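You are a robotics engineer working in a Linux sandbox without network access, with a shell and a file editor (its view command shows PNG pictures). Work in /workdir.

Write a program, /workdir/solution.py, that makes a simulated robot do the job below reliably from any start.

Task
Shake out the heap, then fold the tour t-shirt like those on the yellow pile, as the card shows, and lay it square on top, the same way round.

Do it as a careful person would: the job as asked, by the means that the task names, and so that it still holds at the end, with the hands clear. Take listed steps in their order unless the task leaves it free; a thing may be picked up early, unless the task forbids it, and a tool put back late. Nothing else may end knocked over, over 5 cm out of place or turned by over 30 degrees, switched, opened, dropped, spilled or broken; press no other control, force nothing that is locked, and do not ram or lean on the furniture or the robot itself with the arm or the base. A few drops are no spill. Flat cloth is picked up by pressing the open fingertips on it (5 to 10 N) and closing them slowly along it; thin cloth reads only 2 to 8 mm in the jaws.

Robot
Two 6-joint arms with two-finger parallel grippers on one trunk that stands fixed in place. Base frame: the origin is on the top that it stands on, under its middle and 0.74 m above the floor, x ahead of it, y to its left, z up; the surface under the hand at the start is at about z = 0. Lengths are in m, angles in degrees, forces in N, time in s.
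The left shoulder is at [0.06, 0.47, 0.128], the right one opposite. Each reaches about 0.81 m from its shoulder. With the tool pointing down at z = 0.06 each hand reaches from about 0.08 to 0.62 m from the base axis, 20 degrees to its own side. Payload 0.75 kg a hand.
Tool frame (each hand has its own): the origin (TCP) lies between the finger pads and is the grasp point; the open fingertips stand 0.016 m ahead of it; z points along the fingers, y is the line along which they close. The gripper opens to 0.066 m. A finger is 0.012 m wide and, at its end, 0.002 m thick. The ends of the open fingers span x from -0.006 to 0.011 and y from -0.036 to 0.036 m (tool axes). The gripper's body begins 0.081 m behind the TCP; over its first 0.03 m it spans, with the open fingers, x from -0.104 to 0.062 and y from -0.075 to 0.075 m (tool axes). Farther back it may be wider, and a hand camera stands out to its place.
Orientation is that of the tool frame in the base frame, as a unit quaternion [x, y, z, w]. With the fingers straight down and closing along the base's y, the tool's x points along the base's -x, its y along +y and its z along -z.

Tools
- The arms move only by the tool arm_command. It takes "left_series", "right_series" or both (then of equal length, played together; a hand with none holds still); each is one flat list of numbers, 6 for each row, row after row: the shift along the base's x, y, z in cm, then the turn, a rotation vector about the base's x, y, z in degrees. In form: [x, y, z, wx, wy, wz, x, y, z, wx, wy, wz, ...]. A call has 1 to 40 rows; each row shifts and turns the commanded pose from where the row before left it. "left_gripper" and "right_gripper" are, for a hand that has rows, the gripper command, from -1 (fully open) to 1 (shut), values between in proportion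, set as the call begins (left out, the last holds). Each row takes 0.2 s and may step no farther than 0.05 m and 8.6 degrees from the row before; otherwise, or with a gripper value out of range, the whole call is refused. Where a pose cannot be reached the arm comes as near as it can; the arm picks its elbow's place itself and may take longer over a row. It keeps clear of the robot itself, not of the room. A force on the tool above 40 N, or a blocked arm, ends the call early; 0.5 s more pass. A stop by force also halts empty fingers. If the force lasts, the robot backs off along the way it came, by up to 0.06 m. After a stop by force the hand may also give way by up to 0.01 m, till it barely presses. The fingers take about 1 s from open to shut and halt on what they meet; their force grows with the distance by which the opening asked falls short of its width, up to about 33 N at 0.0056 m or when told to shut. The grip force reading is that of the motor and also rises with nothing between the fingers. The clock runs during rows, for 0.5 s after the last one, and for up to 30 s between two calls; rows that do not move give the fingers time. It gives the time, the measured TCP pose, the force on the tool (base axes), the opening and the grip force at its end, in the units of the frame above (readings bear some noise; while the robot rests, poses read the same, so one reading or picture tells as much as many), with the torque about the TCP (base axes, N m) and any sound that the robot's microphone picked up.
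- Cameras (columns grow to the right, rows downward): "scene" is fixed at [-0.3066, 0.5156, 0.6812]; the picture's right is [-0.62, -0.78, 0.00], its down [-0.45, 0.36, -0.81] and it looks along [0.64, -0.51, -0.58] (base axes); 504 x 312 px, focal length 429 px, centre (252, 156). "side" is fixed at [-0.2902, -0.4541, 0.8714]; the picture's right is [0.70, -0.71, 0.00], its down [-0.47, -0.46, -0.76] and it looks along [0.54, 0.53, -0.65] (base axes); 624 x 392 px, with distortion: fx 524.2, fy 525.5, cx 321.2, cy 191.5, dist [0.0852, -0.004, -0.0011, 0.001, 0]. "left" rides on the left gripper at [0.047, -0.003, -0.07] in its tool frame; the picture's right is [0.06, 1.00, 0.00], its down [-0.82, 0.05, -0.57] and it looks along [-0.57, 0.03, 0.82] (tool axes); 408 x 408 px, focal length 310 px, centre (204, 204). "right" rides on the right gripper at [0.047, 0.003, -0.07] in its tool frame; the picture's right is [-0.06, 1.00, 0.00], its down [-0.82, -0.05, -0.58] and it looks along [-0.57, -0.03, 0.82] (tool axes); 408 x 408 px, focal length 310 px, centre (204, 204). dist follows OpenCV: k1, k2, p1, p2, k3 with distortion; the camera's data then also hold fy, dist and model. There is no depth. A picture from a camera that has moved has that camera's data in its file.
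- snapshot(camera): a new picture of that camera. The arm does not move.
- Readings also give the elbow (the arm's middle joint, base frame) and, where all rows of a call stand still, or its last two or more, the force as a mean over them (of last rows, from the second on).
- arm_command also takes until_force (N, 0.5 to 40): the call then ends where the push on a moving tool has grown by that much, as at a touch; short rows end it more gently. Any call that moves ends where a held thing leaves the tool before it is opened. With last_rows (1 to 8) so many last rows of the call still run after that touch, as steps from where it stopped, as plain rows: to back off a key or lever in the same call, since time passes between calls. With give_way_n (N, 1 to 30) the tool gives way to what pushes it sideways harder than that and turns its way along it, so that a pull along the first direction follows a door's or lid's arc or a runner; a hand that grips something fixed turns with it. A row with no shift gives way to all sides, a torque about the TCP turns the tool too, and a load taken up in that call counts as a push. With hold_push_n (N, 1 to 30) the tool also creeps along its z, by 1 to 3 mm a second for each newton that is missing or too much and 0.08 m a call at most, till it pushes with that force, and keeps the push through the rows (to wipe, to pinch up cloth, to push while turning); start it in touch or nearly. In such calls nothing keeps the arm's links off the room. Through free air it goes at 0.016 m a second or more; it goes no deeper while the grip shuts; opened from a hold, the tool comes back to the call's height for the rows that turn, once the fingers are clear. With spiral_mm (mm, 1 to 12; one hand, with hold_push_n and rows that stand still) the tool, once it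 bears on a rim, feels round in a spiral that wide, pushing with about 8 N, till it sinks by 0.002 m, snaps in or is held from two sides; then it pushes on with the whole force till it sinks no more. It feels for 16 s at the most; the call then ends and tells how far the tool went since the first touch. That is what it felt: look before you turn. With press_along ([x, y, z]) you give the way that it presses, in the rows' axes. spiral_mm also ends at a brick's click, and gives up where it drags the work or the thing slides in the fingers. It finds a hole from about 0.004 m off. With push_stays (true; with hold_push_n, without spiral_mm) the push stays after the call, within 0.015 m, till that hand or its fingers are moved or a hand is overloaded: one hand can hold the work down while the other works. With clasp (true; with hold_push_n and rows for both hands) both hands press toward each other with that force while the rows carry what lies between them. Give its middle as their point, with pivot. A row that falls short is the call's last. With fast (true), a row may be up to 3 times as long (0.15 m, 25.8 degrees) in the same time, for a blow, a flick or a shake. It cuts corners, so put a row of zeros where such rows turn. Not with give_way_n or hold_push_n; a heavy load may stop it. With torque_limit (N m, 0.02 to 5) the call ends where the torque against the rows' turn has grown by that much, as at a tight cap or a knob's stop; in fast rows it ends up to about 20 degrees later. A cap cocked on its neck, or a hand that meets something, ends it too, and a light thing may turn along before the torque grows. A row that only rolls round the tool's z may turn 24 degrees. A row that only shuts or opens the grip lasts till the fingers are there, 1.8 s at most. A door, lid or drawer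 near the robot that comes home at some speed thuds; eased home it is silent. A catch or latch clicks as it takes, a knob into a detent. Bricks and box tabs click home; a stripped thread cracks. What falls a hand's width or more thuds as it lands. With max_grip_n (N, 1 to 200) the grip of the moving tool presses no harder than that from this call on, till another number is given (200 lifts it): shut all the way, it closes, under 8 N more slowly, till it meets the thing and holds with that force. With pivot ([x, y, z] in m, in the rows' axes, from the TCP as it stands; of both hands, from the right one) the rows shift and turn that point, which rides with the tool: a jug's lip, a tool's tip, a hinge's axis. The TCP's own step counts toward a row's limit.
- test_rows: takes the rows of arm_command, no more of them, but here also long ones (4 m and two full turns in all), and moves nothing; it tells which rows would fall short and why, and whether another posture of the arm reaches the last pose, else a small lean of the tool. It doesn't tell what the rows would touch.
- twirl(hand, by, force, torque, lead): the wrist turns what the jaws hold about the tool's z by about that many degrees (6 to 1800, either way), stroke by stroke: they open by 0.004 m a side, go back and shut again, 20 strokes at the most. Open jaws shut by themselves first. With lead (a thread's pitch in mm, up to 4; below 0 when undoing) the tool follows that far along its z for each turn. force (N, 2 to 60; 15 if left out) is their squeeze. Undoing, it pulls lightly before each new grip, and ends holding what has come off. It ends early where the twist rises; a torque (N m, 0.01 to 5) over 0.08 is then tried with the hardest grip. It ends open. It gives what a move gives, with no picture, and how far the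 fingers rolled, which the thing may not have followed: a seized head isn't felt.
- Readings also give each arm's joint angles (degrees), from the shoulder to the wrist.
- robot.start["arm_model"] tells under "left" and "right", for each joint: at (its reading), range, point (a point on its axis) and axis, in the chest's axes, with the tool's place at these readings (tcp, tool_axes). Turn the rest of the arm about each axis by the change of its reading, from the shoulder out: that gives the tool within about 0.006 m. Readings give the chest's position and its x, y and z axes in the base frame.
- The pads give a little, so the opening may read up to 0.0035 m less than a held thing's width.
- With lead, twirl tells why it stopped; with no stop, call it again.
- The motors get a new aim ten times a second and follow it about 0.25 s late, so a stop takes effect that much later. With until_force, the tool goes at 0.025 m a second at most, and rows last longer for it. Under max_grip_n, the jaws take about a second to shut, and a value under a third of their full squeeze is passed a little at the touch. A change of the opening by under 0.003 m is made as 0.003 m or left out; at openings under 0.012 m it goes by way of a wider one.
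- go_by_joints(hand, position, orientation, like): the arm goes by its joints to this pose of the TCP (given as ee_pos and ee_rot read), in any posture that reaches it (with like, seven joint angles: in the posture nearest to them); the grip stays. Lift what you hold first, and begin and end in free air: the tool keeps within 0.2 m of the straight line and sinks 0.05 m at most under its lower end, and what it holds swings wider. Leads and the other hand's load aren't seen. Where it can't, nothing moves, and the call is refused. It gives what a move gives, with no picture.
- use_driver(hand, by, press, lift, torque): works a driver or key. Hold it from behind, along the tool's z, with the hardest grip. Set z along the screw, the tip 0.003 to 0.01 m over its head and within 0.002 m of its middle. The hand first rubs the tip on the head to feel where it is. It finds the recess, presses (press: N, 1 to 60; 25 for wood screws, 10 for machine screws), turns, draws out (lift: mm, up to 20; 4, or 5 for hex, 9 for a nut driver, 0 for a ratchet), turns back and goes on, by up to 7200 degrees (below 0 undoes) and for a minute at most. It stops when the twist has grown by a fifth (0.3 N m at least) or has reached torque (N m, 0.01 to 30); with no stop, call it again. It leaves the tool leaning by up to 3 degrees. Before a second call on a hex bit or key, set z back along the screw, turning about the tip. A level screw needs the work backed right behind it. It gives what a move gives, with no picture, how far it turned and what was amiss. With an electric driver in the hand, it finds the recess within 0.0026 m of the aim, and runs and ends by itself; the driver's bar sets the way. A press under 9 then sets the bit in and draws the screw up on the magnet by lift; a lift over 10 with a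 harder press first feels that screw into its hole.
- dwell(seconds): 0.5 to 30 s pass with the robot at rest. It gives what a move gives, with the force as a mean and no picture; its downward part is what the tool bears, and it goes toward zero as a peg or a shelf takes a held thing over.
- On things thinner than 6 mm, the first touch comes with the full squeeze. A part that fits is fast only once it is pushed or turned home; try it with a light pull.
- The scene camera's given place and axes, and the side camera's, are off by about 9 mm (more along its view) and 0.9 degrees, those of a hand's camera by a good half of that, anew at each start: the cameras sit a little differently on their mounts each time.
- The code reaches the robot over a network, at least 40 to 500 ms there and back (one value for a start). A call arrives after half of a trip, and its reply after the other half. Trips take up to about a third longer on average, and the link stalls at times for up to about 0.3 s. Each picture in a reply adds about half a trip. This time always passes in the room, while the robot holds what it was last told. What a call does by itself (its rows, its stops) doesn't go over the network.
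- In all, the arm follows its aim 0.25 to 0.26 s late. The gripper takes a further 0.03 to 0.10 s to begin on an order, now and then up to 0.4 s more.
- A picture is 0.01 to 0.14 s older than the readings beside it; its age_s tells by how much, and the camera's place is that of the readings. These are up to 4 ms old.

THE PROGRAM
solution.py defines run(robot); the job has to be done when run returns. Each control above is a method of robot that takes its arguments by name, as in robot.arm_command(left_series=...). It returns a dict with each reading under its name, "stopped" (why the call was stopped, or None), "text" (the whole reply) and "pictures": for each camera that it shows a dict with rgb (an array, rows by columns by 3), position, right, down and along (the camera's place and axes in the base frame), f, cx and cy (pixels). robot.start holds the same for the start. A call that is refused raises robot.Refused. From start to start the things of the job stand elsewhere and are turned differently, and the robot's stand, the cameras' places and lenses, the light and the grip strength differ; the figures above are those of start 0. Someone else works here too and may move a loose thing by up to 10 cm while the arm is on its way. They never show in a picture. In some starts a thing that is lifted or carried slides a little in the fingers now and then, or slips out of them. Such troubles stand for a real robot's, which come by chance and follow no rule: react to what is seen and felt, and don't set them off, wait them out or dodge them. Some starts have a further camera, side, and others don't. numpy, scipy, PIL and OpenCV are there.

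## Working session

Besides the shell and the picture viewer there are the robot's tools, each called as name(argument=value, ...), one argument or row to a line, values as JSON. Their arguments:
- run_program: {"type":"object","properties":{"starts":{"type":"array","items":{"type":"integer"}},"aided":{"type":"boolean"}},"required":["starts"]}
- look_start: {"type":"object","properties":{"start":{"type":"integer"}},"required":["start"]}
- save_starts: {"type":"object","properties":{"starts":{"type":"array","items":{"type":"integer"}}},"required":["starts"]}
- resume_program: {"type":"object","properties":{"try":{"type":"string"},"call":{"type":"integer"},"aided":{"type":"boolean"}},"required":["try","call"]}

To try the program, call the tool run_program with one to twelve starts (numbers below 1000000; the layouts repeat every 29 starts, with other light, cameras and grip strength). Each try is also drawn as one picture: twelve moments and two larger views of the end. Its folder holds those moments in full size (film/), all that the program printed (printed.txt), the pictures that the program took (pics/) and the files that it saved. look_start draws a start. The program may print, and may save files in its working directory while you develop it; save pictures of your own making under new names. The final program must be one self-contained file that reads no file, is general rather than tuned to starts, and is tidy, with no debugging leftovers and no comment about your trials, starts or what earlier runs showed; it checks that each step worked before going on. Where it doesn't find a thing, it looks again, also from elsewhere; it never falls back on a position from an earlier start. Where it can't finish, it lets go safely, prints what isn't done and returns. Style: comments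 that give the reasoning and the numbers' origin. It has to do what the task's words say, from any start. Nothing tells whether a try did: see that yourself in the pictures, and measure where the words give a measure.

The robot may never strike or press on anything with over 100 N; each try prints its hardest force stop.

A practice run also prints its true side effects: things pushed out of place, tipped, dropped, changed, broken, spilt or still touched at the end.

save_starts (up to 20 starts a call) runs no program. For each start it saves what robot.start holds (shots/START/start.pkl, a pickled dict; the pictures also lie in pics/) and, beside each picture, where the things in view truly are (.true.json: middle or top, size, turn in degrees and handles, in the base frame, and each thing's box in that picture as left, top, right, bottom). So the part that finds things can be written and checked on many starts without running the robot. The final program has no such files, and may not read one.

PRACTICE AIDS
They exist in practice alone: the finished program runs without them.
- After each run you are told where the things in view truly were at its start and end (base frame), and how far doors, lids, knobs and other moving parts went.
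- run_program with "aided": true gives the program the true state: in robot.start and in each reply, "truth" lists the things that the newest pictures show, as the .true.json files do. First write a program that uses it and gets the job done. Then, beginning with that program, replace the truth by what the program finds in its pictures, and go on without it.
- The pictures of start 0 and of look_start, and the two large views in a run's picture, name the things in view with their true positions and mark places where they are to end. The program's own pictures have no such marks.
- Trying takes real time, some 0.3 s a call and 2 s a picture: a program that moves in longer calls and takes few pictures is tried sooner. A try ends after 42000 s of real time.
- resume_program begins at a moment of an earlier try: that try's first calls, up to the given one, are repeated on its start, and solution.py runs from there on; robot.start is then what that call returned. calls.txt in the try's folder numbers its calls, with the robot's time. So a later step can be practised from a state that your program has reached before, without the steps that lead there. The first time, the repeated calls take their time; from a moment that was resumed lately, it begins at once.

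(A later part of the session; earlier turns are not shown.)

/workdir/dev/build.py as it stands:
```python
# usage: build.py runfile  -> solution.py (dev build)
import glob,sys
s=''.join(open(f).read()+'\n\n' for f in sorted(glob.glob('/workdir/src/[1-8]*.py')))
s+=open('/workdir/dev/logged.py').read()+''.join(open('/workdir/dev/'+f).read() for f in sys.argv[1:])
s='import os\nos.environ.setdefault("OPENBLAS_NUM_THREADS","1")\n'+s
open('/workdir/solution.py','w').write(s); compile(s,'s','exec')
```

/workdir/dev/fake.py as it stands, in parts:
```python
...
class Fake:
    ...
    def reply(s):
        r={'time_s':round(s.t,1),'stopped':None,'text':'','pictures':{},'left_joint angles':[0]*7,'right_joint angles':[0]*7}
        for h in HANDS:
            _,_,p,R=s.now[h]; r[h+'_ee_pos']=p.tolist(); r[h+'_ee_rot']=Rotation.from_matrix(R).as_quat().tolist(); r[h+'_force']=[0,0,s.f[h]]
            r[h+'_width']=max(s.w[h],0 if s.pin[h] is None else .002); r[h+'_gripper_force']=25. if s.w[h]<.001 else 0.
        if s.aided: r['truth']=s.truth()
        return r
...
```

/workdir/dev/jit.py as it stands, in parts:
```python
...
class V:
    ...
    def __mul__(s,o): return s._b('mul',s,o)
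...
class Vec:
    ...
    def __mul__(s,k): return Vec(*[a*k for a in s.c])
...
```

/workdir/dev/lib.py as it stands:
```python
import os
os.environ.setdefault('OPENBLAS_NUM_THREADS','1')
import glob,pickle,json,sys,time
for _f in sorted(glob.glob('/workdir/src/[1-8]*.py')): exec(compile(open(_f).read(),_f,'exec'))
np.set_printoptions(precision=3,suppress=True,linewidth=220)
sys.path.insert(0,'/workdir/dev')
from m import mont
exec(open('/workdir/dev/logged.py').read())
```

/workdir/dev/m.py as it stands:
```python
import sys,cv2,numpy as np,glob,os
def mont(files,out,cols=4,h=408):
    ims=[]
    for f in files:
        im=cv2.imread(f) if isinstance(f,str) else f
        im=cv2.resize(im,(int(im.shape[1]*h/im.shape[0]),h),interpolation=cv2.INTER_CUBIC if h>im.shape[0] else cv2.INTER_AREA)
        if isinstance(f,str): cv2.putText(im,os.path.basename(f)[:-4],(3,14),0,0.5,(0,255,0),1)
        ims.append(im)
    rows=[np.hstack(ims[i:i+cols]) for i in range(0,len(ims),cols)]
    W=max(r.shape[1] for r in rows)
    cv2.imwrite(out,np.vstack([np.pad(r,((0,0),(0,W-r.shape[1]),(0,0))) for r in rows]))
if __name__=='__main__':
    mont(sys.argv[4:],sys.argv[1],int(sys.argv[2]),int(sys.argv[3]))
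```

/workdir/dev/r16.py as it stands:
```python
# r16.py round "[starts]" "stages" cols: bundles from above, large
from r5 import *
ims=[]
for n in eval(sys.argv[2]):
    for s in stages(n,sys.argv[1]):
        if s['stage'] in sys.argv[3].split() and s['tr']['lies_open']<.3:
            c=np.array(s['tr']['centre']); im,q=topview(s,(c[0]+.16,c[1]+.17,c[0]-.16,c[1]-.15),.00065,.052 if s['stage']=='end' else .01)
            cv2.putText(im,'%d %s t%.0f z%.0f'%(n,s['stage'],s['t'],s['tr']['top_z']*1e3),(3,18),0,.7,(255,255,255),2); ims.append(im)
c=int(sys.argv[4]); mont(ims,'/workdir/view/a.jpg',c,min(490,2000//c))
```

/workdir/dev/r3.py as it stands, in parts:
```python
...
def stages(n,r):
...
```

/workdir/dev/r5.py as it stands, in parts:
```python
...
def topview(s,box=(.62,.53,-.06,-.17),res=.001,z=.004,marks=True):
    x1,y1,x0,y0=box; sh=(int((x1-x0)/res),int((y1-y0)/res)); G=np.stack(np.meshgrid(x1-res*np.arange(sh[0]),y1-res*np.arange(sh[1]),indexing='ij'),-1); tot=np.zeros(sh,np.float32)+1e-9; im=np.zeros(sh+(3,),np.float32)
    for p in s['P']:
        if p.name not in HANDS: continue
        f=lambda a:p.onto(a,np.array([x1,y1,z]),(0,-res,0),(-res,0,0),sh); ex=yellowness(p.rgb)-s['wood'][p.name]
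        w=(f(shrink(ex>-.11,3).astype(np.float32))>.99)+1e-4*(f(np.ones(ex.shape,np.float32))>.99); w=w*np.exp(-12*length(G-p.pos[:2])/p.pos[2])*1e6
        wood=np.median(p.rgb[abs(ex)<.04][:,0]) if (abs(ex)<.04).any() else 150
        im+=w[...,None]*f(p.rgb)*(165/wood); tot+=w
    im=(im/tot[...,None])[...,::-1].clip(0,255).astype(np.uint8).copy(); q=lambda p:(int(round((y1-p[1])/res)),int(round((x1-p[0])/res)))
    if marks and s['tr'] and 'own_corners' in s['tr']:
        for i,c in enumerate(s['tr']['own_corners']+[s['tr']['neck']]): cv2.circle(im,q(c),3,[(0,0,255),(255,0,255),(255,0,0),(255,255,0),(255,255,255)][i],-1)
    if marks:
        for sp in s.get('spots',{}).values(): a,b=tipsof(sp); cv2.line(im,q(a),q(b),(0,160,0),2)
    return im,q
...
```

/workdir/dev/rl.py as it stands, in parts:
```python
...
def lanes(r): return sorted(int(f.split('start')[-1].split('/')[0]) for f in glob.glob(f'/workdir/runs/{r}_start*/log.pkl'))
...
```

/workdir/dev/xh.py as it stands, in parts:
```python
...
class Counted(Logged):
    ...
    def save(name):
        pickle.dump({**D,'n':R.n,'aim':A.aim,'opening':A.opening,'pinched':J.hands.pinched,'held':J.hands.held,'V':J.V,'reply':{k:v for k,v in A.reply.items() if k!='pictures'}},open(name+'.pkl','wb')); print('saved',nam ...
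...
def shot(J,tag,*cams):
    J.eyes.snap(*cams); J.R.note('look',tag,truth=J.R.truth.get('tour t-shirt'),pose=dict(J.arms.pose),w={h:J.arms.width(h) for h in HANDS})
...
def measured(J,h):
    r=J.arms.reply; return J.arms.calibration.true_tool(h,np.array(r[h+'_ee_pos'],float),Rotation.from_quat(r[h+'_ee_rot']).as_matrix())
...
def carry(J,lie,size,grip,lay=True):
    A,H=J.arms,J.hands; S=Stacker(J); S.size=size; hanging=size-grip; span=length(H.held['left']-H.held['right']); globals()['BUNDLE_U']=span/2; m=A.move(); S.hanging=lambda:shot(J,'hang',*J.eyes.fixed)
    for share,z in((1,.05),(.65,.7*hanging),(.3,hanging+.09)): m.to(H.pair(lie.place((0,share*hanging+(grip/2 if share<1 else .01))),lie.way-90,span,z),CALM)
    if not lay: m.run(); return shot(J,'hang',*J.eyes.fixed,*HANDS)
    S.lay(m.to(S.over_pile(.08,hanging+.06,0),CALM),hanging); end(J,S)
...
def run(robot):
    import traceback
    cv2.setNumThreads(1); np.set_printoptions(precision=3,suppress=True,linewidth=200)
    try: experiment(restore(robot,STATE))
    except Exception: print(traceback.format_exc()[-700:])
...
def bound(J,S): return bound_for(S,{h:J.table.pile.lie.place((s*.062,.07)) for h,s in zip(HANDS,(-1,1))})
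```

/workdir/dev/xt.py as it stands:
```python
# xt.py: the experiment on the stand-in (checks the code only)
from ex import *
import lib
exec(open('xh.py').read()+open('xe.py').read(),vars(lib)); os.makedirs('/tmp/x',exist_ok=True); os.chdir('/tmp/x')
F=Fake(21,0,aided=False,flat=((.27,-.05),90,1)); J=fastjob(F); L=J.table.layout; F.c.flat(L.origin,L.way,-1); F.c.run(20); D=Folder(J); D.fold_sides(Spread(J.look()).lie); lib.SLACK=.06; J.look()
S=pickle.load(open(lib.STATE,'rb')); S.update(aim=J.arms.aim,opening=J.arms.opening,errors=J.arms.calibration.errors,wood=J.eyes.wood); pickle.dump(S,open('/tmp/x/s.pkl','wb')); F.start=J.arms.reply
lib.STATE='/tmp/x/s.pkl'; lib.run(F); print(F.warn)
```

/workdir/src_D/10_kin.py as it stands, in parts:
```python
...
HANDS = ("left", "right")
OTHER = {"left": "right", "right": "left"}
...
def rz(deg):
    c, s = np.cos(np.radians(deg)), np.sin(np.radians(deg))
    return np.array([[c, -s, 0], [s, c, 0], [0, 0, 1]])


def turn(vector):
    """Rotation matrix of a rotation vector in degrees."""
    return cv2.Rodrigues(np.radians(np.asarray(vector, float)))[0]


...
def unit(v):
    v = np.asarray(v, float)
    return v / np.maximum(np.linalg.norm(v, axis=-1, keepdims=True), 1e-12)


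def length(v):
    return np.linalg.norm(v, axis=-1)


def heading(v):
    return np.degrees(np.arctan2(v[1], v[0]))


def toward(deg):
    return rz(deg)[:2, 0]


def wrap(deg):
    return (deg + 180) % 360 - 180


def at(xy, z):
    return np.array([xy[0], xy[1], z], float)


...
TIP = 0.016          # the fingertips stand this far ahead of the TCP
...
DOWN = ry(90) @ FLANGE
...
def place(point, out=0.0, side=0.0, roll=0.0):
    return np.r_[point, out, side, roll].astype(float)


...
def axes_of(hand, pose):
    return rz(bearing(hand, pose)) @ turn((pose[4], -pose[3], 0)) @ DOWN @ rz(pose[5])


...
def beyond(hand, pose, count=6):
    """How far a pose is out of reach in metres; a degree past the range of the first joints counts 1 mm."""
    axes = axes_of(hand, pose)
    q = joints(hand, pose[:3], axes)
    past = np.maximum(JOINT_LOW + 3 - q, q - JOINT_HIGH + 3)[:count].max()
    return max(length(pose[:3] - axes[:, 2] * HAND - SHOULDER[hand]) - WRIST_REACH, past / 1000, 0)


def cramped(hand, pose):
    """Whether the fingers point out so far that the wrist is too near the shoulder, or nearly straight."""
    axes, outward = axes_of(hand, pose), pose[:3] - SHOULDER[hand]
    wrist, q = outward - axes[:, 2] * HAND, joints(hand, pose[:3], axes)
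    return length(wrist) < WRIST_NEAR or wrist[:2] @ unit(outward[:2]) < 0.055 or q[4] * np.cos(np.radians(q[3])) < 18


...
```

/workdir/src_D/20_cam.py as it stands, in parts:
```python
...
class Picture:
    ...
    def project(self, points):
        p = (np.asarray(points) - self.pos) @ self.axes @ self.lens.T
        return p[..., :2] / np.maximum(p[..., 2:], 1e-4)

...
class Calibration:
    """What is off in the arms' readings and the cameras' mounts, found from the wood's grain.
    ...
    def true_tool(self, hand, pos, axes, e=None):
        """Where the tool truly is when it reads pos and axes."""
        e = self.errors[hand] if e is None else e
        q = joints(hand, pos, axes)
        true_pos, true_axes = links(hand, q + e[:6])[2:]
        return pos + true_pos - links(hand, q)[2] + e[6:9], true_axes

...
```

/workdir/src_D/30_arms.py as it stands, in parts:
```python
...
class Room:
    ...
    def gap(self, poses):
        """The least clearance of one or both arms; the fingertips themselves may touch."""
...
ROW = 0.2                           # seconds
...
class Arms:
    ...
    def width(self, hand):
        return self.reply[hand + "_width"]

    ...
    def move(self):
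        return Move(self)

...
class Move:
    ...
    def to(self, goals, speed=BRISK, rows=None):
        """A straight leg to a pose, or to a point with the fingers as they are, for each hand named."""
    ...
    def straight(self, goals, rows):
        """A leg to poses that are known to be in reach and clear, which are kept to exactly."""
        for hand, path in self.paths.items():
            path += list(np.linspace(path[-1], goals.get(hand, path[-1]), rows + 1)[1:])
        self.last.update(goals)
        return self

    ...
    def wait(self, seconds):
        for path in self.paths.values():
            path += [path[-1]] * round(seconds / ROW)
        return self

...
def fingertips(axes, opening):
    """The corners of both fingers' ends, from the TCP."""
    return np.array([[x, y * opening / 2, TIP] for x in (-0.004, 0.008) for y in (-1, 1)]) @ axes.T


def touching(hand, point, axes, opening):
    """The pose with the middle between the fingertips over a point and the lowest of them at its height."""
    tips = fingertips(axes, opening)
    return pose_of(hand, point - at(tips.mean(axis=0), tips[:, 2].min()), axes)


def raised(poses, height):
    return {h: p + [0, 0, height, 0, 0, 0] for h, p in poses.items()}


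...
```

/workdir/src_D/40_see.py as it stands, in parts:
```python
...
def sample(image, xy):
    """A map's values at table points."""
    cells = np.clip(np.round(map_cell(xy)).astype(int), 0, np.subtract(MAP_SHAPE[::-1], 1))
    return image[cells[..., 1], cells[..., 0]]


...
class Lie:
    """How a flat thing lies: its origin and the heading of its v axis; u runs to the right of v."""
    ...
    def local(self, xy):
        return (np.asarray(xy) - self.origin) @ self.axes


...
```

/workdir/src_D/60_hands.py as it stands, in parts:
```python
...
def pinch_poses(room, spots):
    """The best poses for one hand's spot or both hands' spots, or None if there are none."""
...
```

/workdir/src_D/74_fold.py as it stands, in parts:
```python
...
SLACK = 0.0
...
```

View /workdir/view/a.jpg

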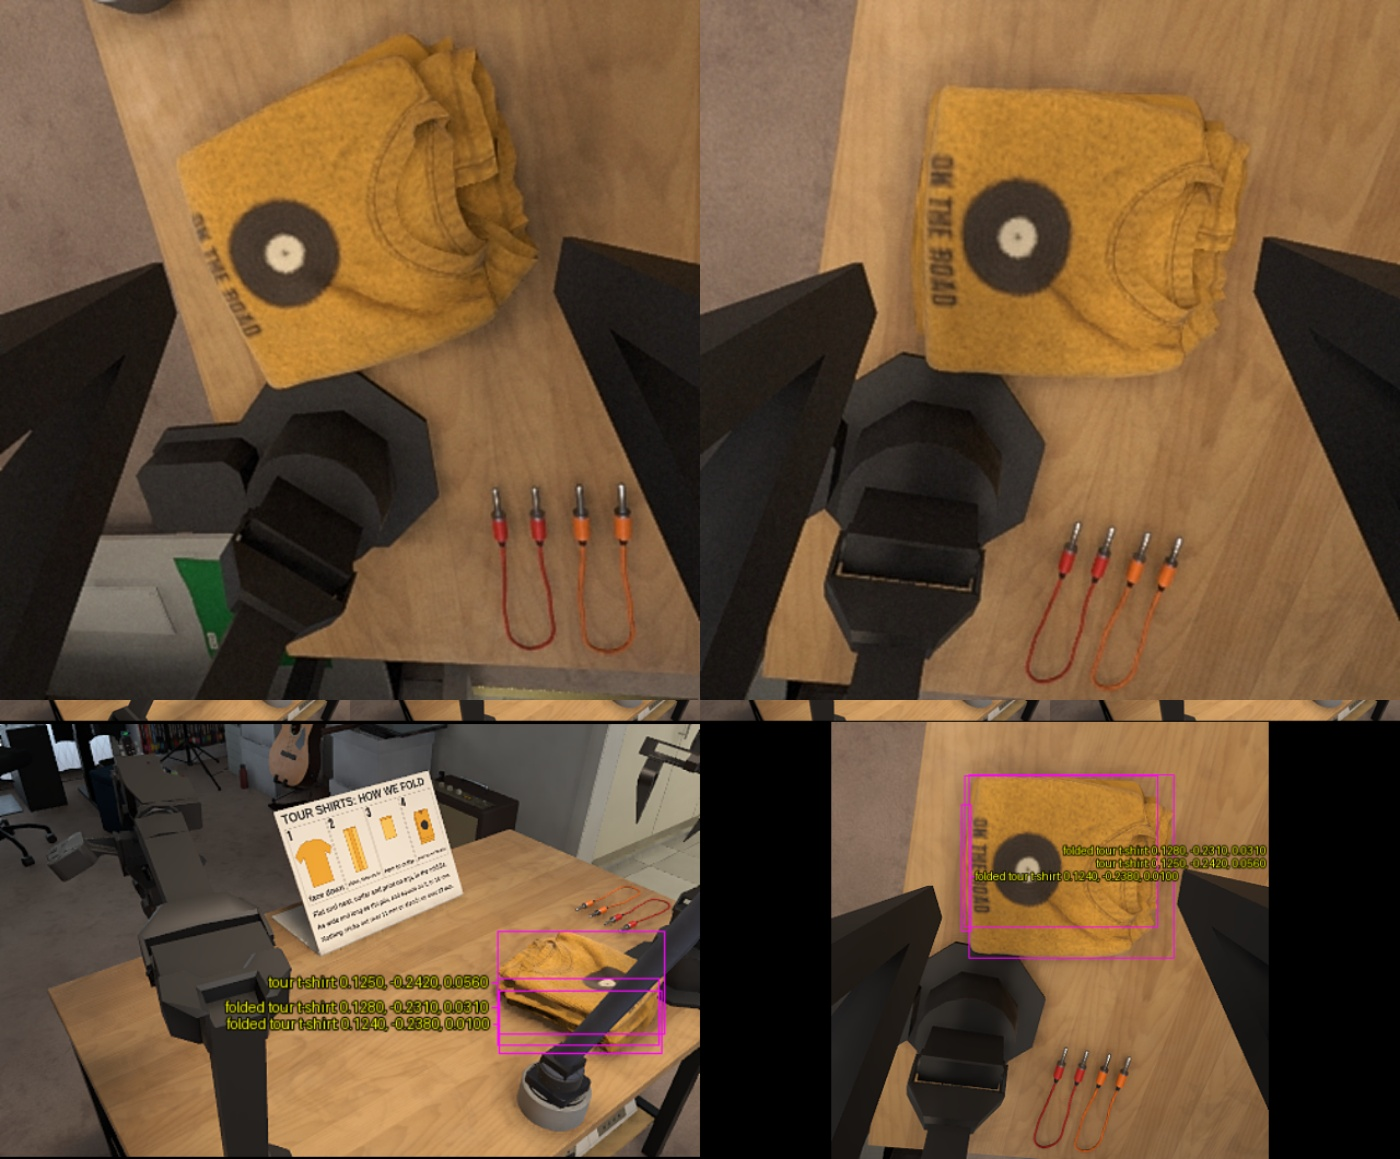

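```bash
cd /workdir/dev; cp ../runs/015_start21/bundle.pkl ../st/b15.pkl; cat >> xh.py <<'E'
class Pin:
    """the inner tip stays on the stack at a height; the outer one sweeps the table"""
    def __init__(s,meet,mask,outward,rise,most=22,clear=.011,push=.01,press=.002,skews=range(-50,51,10)):
        s.inner,s.mask,s.outward,s.rise,s.most,s.clear,s.push,s.press,s.skews=np.array(meet),mask,outward,rise,most,clear,push,press,skews; s.unroll=0; s.how={}
    def pose(s,h,how,w,push=0,z=0):
        skew,flip,lean,_=how; out=toward(s.outward+skew); up=turn(at(toward(s.outward+skew+90),0)*min(np.degrees(np.arcsin(min(s.rise/w,1))),s.most))@rz(s.outward+skew+flip)@DOWN
        return touching(h,at(s.inner+out*(w/2-push),z),turn(up[:,1]*lean)@up,w)
    def choices(s,room,h):
        F=[]; d=np.arange(0,.055,.001)
        for skew in s.skews:
            o=d[sample(s.mask,s.inner+d[:,None]*toward(s.outward+skew))].max()+s.clear
            for flip in(-90,90):
                for lean in range(-42,43,6):
                    how=(skew,flip,lean,o); P=[s.pose(h,how,w) for w in(o,.018)]; p=P[0]
                    if all(abs(p[5])<166 and beyond(h,p)==0 and not cramped(h,p) and room.gap({h:p})>room.MARGIN for p in P):
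                        later=abs(p[5]+skew-s.unroll); F.append((abs(skew)+lean**2/30+.05*(abs(p[5])+later)+max(later-160,0),p)); s.how[p.tobytes()]=how
        return sorted(F,key=lambda f:f[0])
def pin(J,S,pics=True):
    A,H=J.arms,J.hands; P=pinch_poses(A.room,S); K={h:S[h].how[P[h].tobytes()] for h in S}; O={h:K[h][3] for h in S}; above=raised(P,.09); m=A.move(); print(K)
    def say(tag):
        o=[]
        for h,s in S.items():
            p,a=measured(J,h); T=p+fingertips(a,A.width(h)); out=toward(s.outward+K[h][0]); k=np.argsort(-T[:,:2]@out)
            o.append('%s w%.1f out z%.1f v%.0f in z%.1f v%.0f F%s'%(h[0],A.width(h)*1e3,T[k[:2],2].min()*1e3,(T[k[:2],:2].mean(0)-s.inner)@out*1e3,T[k[2:],2].min()*1e3,(T[k[2:],:2].mean(0)-s.inner)@out*1e3,np.round(A.reply[h+'_force']).astype(int).tolist()))
        print(' ',tag,*o,A.reply['stopped'] or '')
        if pics: shot(J,'jaw '+tag,*S)
    m.to({h:p+np.r_[.05*unit(p[:2]-above[OTHER[h]][:2]),.03,0,0,0] for h,p in above.items()}).wait(2*ROW).to(above,rows=2)
    m.straight(raised(P,.015),2).straight({h:s.pose(h,K[h],O[h],0,-s.press) for h,s in S.items()},1).wait(ROW).straight({h:s.pose(h,K[h],O[h],s.push,-s.press) for h,s in S.items()},1).run(O); say('push')
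    m=A.move()
    for k in(1,2,3): m.straight({h:s.pose(h,K[h],O[h]+(.01-O[h])*k/3,s.push,-s.press) for h,s in S.items()},1)
    m.straight({h:m.last[h]-[0,0,.0005,0,0,0] for h in S},2).run({h:0 for h in S}); say('shut')
    H.pinched=dict(A.pose); H.held={h:(p[:3]+TIP*axes_of(h,p)[:,2])[:2] for h,p in H.pinched.items()}
E
cat > xe.py <<'E'
STATE='/workdir/st/b15.pkl'; SLACK=.015
def experiment(J):
    lie=Lie(*J.V['b']); E=J.V['size']; M=J.V['mask']
    S={'left':Pin(lie.place((.062,E-.032)),M,lie.way,.007,press=.001),'right':Pin(lie.place((-.062,E-.032)),M,lie.way,.008,press=.003,push=.013)}
    pin(J,bound(J,S)); J.save('held'); carry(J,lie,E,.034)
E
python3 xt.py && python3 build.py xh.py xe.py
```

```text
{'left': (0, 90, -6, np.float64(0.037000000000000005)), 'right': (40, -90, -24, np.float64(0.040999999999999995))}
  push l w37.0 out z-0.0 v27 in z7.0 v-10 F[0, 0, 2] r w41.0 out z0.0 v28 in z8.0 v-12 F[0, 0, 5] 
  shut l w2.0 out z-0.0 v-4 in z0.7 v-6 F[0, 0, 0] r w2.0 out z-0.4 v-7 in z0.4 v-9 F[0, 0, 3] 
saved held 117 t36
the print does not show on top
{}
```

resume_program(
  try="015_start21",
  call=111,
  aided=true,
)

```text
start 21: the program ran to its end; ended at 223 s after 21 calls; force stops 0; side effects: tour tee is still touched; picture: runs/016_start21/film.png
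truly, at the start (base frame, m): tour t-shirt middle [0.177, 0.139, 0.035], its own corners (two of the hem, then the upper outer ends) [[0.152, 0.199, 0.001], [0.199, 0.148, 0.001], [0.165, 0.033, 0.002], [0.137, 0.115, 0.001]], the middle of its top edge [0.156, 0.124, 0.078], 17% lying open; orange patch plug middle [0.328, -0.539, 0.007], turned 11.0 degrees; orange patch plug middle [0.292, -0.539, 0.007], turned 172.0 degrees; red patch plug middle [0.253, -0.539, 0.007], turned 8.0 degrees; red patch plug middle [0.217, -0.539, 0.007], turned 155.0 degrees; orange patch lead middle [0.31, -0.65, 0.003]; red patch lead middle [0.235, -0.65, 0.003]; folded tour t-shirt middle [0.128, -0.231, 0.031], turned -80.0 degrees; folded tour t-shirt middle [0.124, -0.238, 0.01], turned -82.0 degrees; folding card middle [0.625, -0.137, 0.133], turned -88.0 degrees
truly, at the end (base frame, m): tour t-shirt middle [0.093, -0.278, 0.06], its own corners (two of the hem, then the upper outer ends) [[0.189, -0.132, 0.047], [0.19, -0.23, 0.053], [0.072, -0.272, 0.082], [0.111, -0.294, 0.063]], the middle of its top edge [0.142, -0.317, 0.088], 26% lying open; folded tour t-shirt middle [0.128, -0.231, 0.031], turned -80.0 degrees; folded tour t-shirt middle [0.124, -0.238, 0.01], turned -82.0 degrees
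{'left': (0, 90, -6, np.float64(0.037000000000000005)), 'right': (40, -90, -24, np.float64(0.040999999999999995))}
  push l w38.1 out z2.5 v36 in z9.4 v-2 F[-8, 11, 14] r w40.4 out z2.9 v38 in z10.7 v-2 F[0, 7, 10] 
  shut l w3.9 out z5.4 v-4 in z6.8 v-8 F[-1, 1, 10] r w4.2 out z6.8 v-2 in z8.3 v-6 F[-1, -1, 8] 
saved held 117 t205
the print does not show on top
```

```bash
cd /workdir/dev; cat > xv.py <<'E'
# xv.py run : jaws during the pinch (hand cameras; outer finger on the right), the bundle and the end
from r5 import *
r=sys.argv[1]; n=lanes(r)[0]; G=L(n,r); ims=[]
def gam(im): im=im[...,::-1].astype(np.float32); return (255*(im/im.max())**.7).astype(np.uint8)
for s,e in zip(stages(n,r),[e for e in G if e[0]=='note' and e[3][0]=='look']):
    tag=s['stage']
    if tag.startswith('jaw'):
        for p in s['P']:
            if p.name in HANDS:
                im=cv2.resize(gam(p.rgb[60:360,54:354]),(400,400),interpolation=cv2.INTER_CUBIC)
                if tag!='jaw lay' and axes_of(p.name,e[4]['pose'][p.name])[1,1]<0: im=im[:,::-1].copy()
                cv2.putText(im,'%s %s w%.1f'%(p.name[0],tag[4:],e[4]['w'][p.name]*1e3),(2,16),0,.55,(255,255,255),2); ims.append(im)
    elif tag in('hem','bundle','end'):
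        c=np.array(s['tr']['centre']); im,q=topview(s,(c[0]+.16,c[1]+.16,c[0]-.16,c[1]-.16),.0008,.06 if tag=='end' else .015); ims.append(im)
    if tag in('end','lift'):
        c=np.array(s['tr']['centre'])
        for p in s['P']:
            if p.name=='scene':
                u=p.project(c); k=.17*p.lens[0,0]/length(c-p.pos); ims.append(gam(cv2.getRectSubPix(p.rgb,(int(2*k),int(2*k)),tuple(map(float,u)))))
    if tag=='end':
        p=[e[4] for e in G if e[0]=='note' and e[3][0]=='pile'][0]; l=Lie(p['origin'],p['way']); t=s['tr']; f=lambda x:np.c_[l.local(np.array(x)[:,:2]),np.array(x)[:,2]-.041].__mul__(1e3).round().astype(int).tolist()
        print('corners',f(t['corners']),'hem',f(t['own_corners'][:2]),'neck',f([t['neck']]),'top',round(t['top_z']*1e3-41))
ims=[cv2.resize(o,(400,400),interpolation=cv2.INTER_CUBIC) for o in ims]; W=min(len(ims),4 if len(ims)!=6 else 3); ims+=[ims[0]*0]*(-len(ims)%W)
cv2.imwrite('/workdir/view/a.jpg',np.vstack([np.hstack(ims[i:i+W]) for i in range(0,len(ims),W)]))
E
python3 xv.py 015; python3 xv.py 016
```

```text
corners [[65, 137, 5], [-83, 129, 1], [-91, -94, 10], [109, -97, 13]] hem [[-14, 125, 18], [9, 84, 22]] neck [[-5, 95, 22]] top 39
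corners [[68, 123, 9], [-97, 78, 14], [-17, -153, 7], [135, -56, 40]] hem [[-93, 79, 6], [5, 67, 12]] neck [[84, 7, 47]] top 69
```

View /workdir/view/a.jpg

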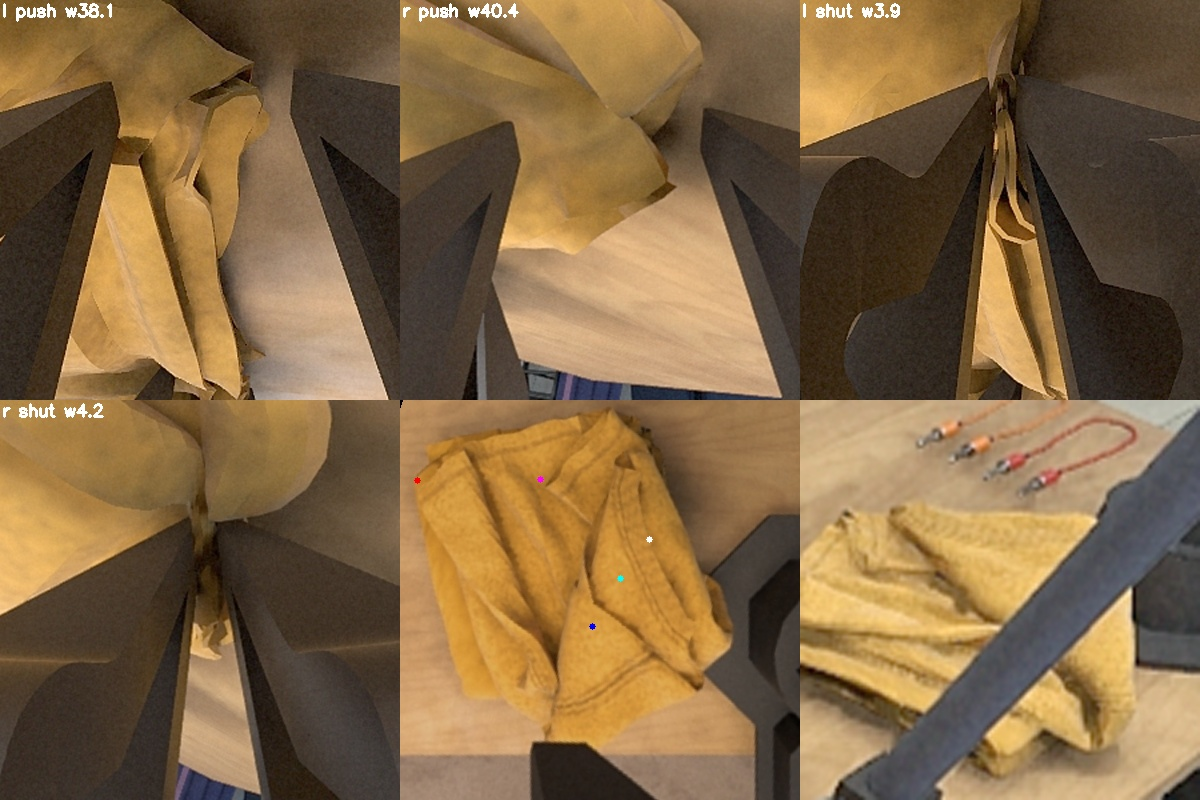

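```bash
cd /workdir/dev
cat > x3.py <<'E'
from r5 import *
import lib
for r,n in(('014',21),('015',21),('011',1),('011',4),('011',23),('011',11),('011',8),('011',21),('011',2)):
    G=L(n,r); C=Calibration(['left','right','scene','side']); M=[]
    for i,(k,t,w,a,rep) in enumerate(G):
        if k=='note' and a[0]=='cal': C.errors=rep['errors']
        if k=='arm_command': M.append(rep)
        if k=='note' and a[0]=='look' and a[1]=='hem':
            q=M[-3]; tr=rep['truth']; o=[]; P={}
            for h in HANDS:
                p,ax=C.true_tool(h,np.array(q[h+'_ee_pos']),Rotation.from_quat(q[h+'_ee_rot']).as_matrix()); P[h]=p+ax[:,2]*TIP
                o.append('%s tip %s point(x,y) %s close %.0f w%.1f'%(h[0],P[h],np.degrees(np.arcsin(ax[:2,2])).round(),wrap(2*heading(ax[:,1]))/2%180,q[h+'_width']*1e3))
            print(r,n,*o,'span %.0f'%(1e3*length(P['left']-P['right'])),'neck',tr['neck'][:2],'top',tr['top_z']); break
E
python3 x3.py; python3 r16.py 011 "[1,4,23,11,8,21,2]" hem 4
```

```text
014 21 l tip [0.244 0.075 0.033] point(x,y) [ -7. -36.] close 97 w3.4 r tip [0.368 0.074 0.024] point(x,y) [23. 18.] close 98 w3.0 span 125 neck [0.313, 0.122] top 0.04
015 21 l tip [0.255 0.104 0.034] point(x,y) [ -3. -35.] close 95 w3.2 r tip [0.376 0.103 0.029] point(x,y) [25. 19.] close 98 w3.5 span 121 neck [0.318, 0.122] top 0.044
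011 1 l tip [0.244 0.082 0.023] point(x,y) [  5. -28.] close 99 w3.3 r tip [0.367 0.091 0.018] point(x,y) [19. 13.] close 101 w4.1 span 124 neck [0.283, 0.114] top 0.034
011 4 l tip [0.211 0.089 0.031] point(x,y) [ -4. -31.] close 90 w3.7 r tip [0.334 0.083 0.03 ] point(x,y) [22. 13.] close 92 w3.7 span 123 neck [0.279, 0.112] top 0.041
011 23 l tip [0.253 0.144 0.033] point(x,y) [ -2. -33.] close 102 w3.6 r tip [0.371 0.141 0.023] point(x,y) [26. 25.] close 99 w3.6 span 118 neck [0.304, 0.166] top 0.051
011 11 l tip [0.271 0.102 0.041] point(x,y) [ -3. -38.] close 90 w2.3 r tip [0.389 0.093 0.036] point(x,y) [27. 17.] close 93 w3.4 span 118 neck [0.34, 0.132] top 0.063
011 8 l tip [0.351 0.119 0.039] point(x,y) [ -0. -42.] close 94 w4.4 r tip [0.233 0.115 0.036] point(x,y) [28.  4.] close 93 w3.6 span 118 neck [0.296, 0.144] top 0.046
011 21 l tip [0.359 0.112 0.029] point(x,y) [  1. -40.] close 96 w3.2 r tip [0.246 0.097 0.026] point(x,y) [28.  1.] close 95 w3.1 span 115 neck [0.307, 0.132] top 0.047
011 2 l tip [0.343 0.074 0.025] point(x,y) [ -1. -40.] close 94 w4.3 r tip [0.223 0.06  0.023] point(x,y) [29. -9.] close 91 w3.0 span 122 neck [0.276, 0.102] top 0.045
```

View /workdir/view/a.jpg

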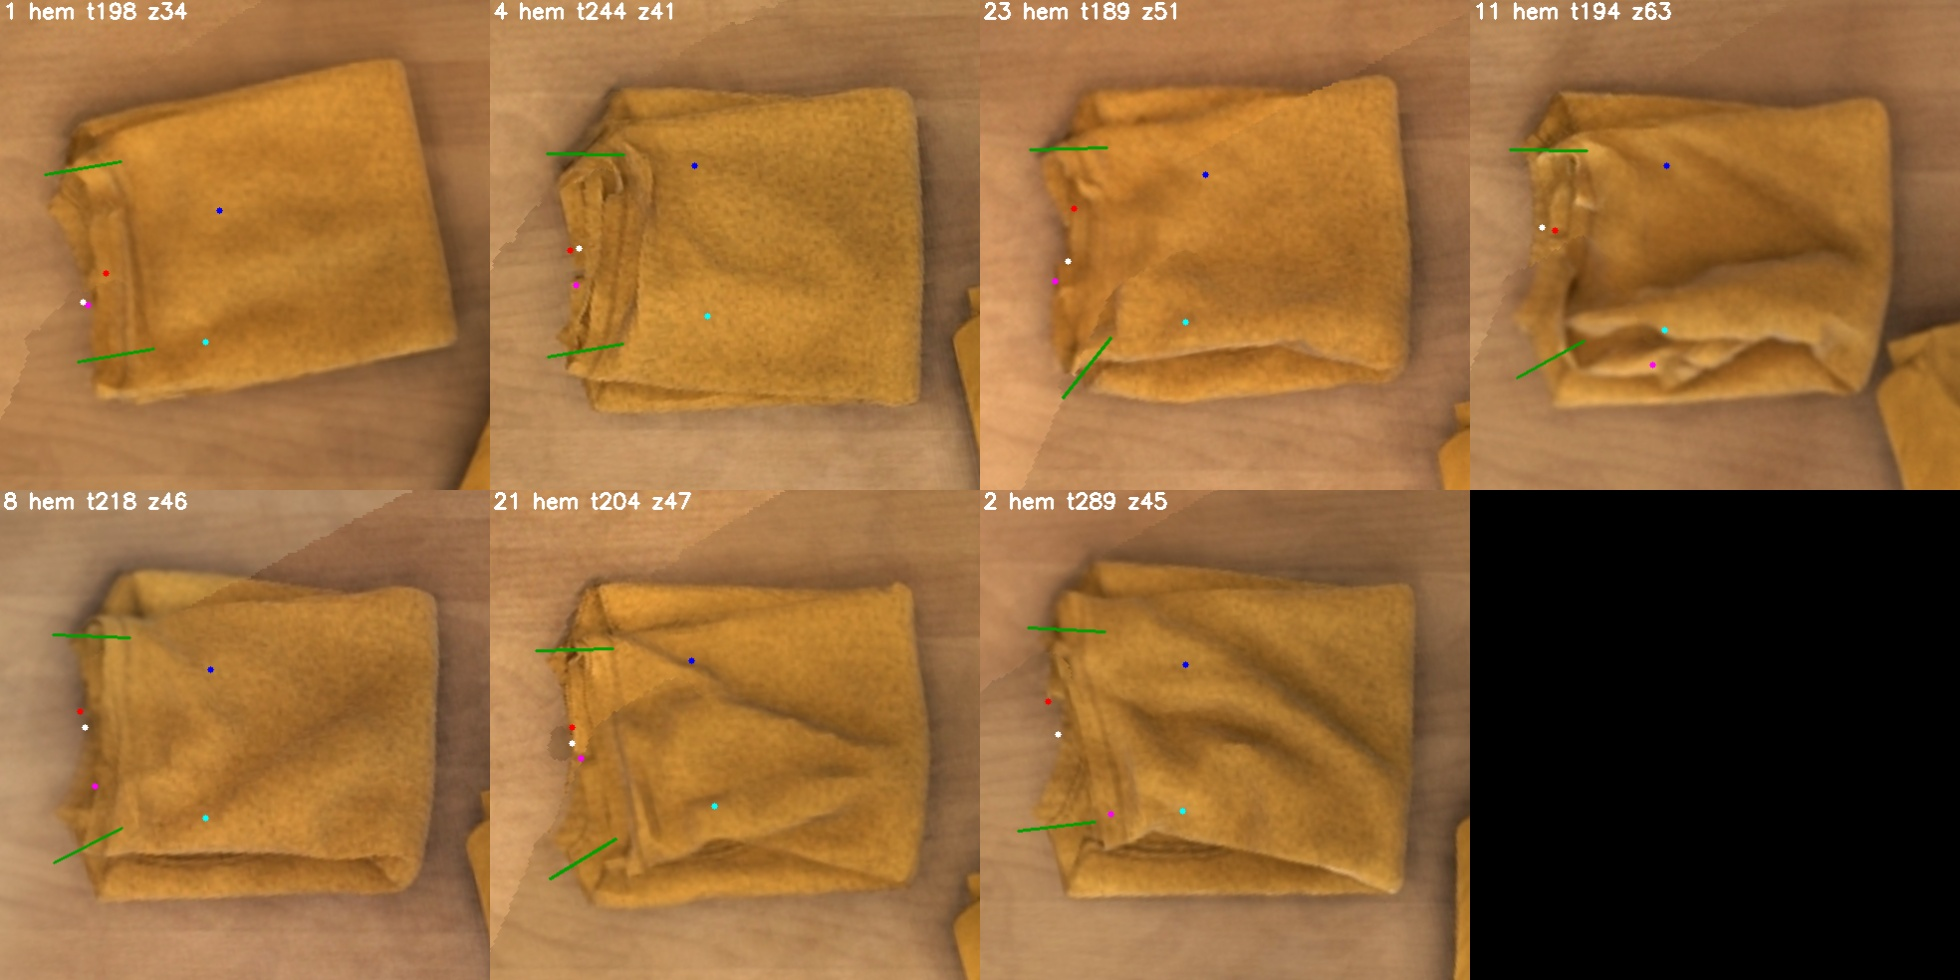

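```bash
cd /workdir; ls; wc -l src/*.py
```

```text
dev
old
pics
runs
shots
solution.py
src
src_B
src_C
src_D
st
start0
view
  172 src/10_kin.py
  242 src/20_cam.py
  195 src/30_arms.py
  253 src/40_see.py
   73 src/50_table.py
  154 src/60_hands.py
  116 src/70_job.py
  233 src/72_spread.py
  117 src/74_fold.py
   92 src/76_stack.py
   29 src/78_run.py
 1676 total
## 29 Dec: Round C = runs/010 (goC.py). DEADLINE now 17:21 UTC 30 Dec
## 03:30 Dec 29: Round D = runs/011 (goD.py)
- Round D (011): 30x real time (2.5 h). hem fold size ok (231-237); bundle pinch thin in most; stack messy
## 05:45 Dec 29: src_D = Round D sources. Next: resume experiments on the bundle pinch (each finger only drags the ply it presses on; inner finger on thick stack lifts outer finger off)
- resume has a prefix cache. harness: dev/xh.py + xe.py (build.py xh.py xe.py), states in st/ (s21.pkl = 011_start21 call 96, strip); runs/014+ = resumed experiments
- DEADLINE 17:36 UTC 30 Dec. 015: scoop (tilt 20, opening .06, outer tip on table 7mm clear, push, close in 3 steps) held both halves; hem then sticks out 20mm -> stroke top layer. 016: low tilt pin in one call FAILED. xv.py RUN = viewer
```

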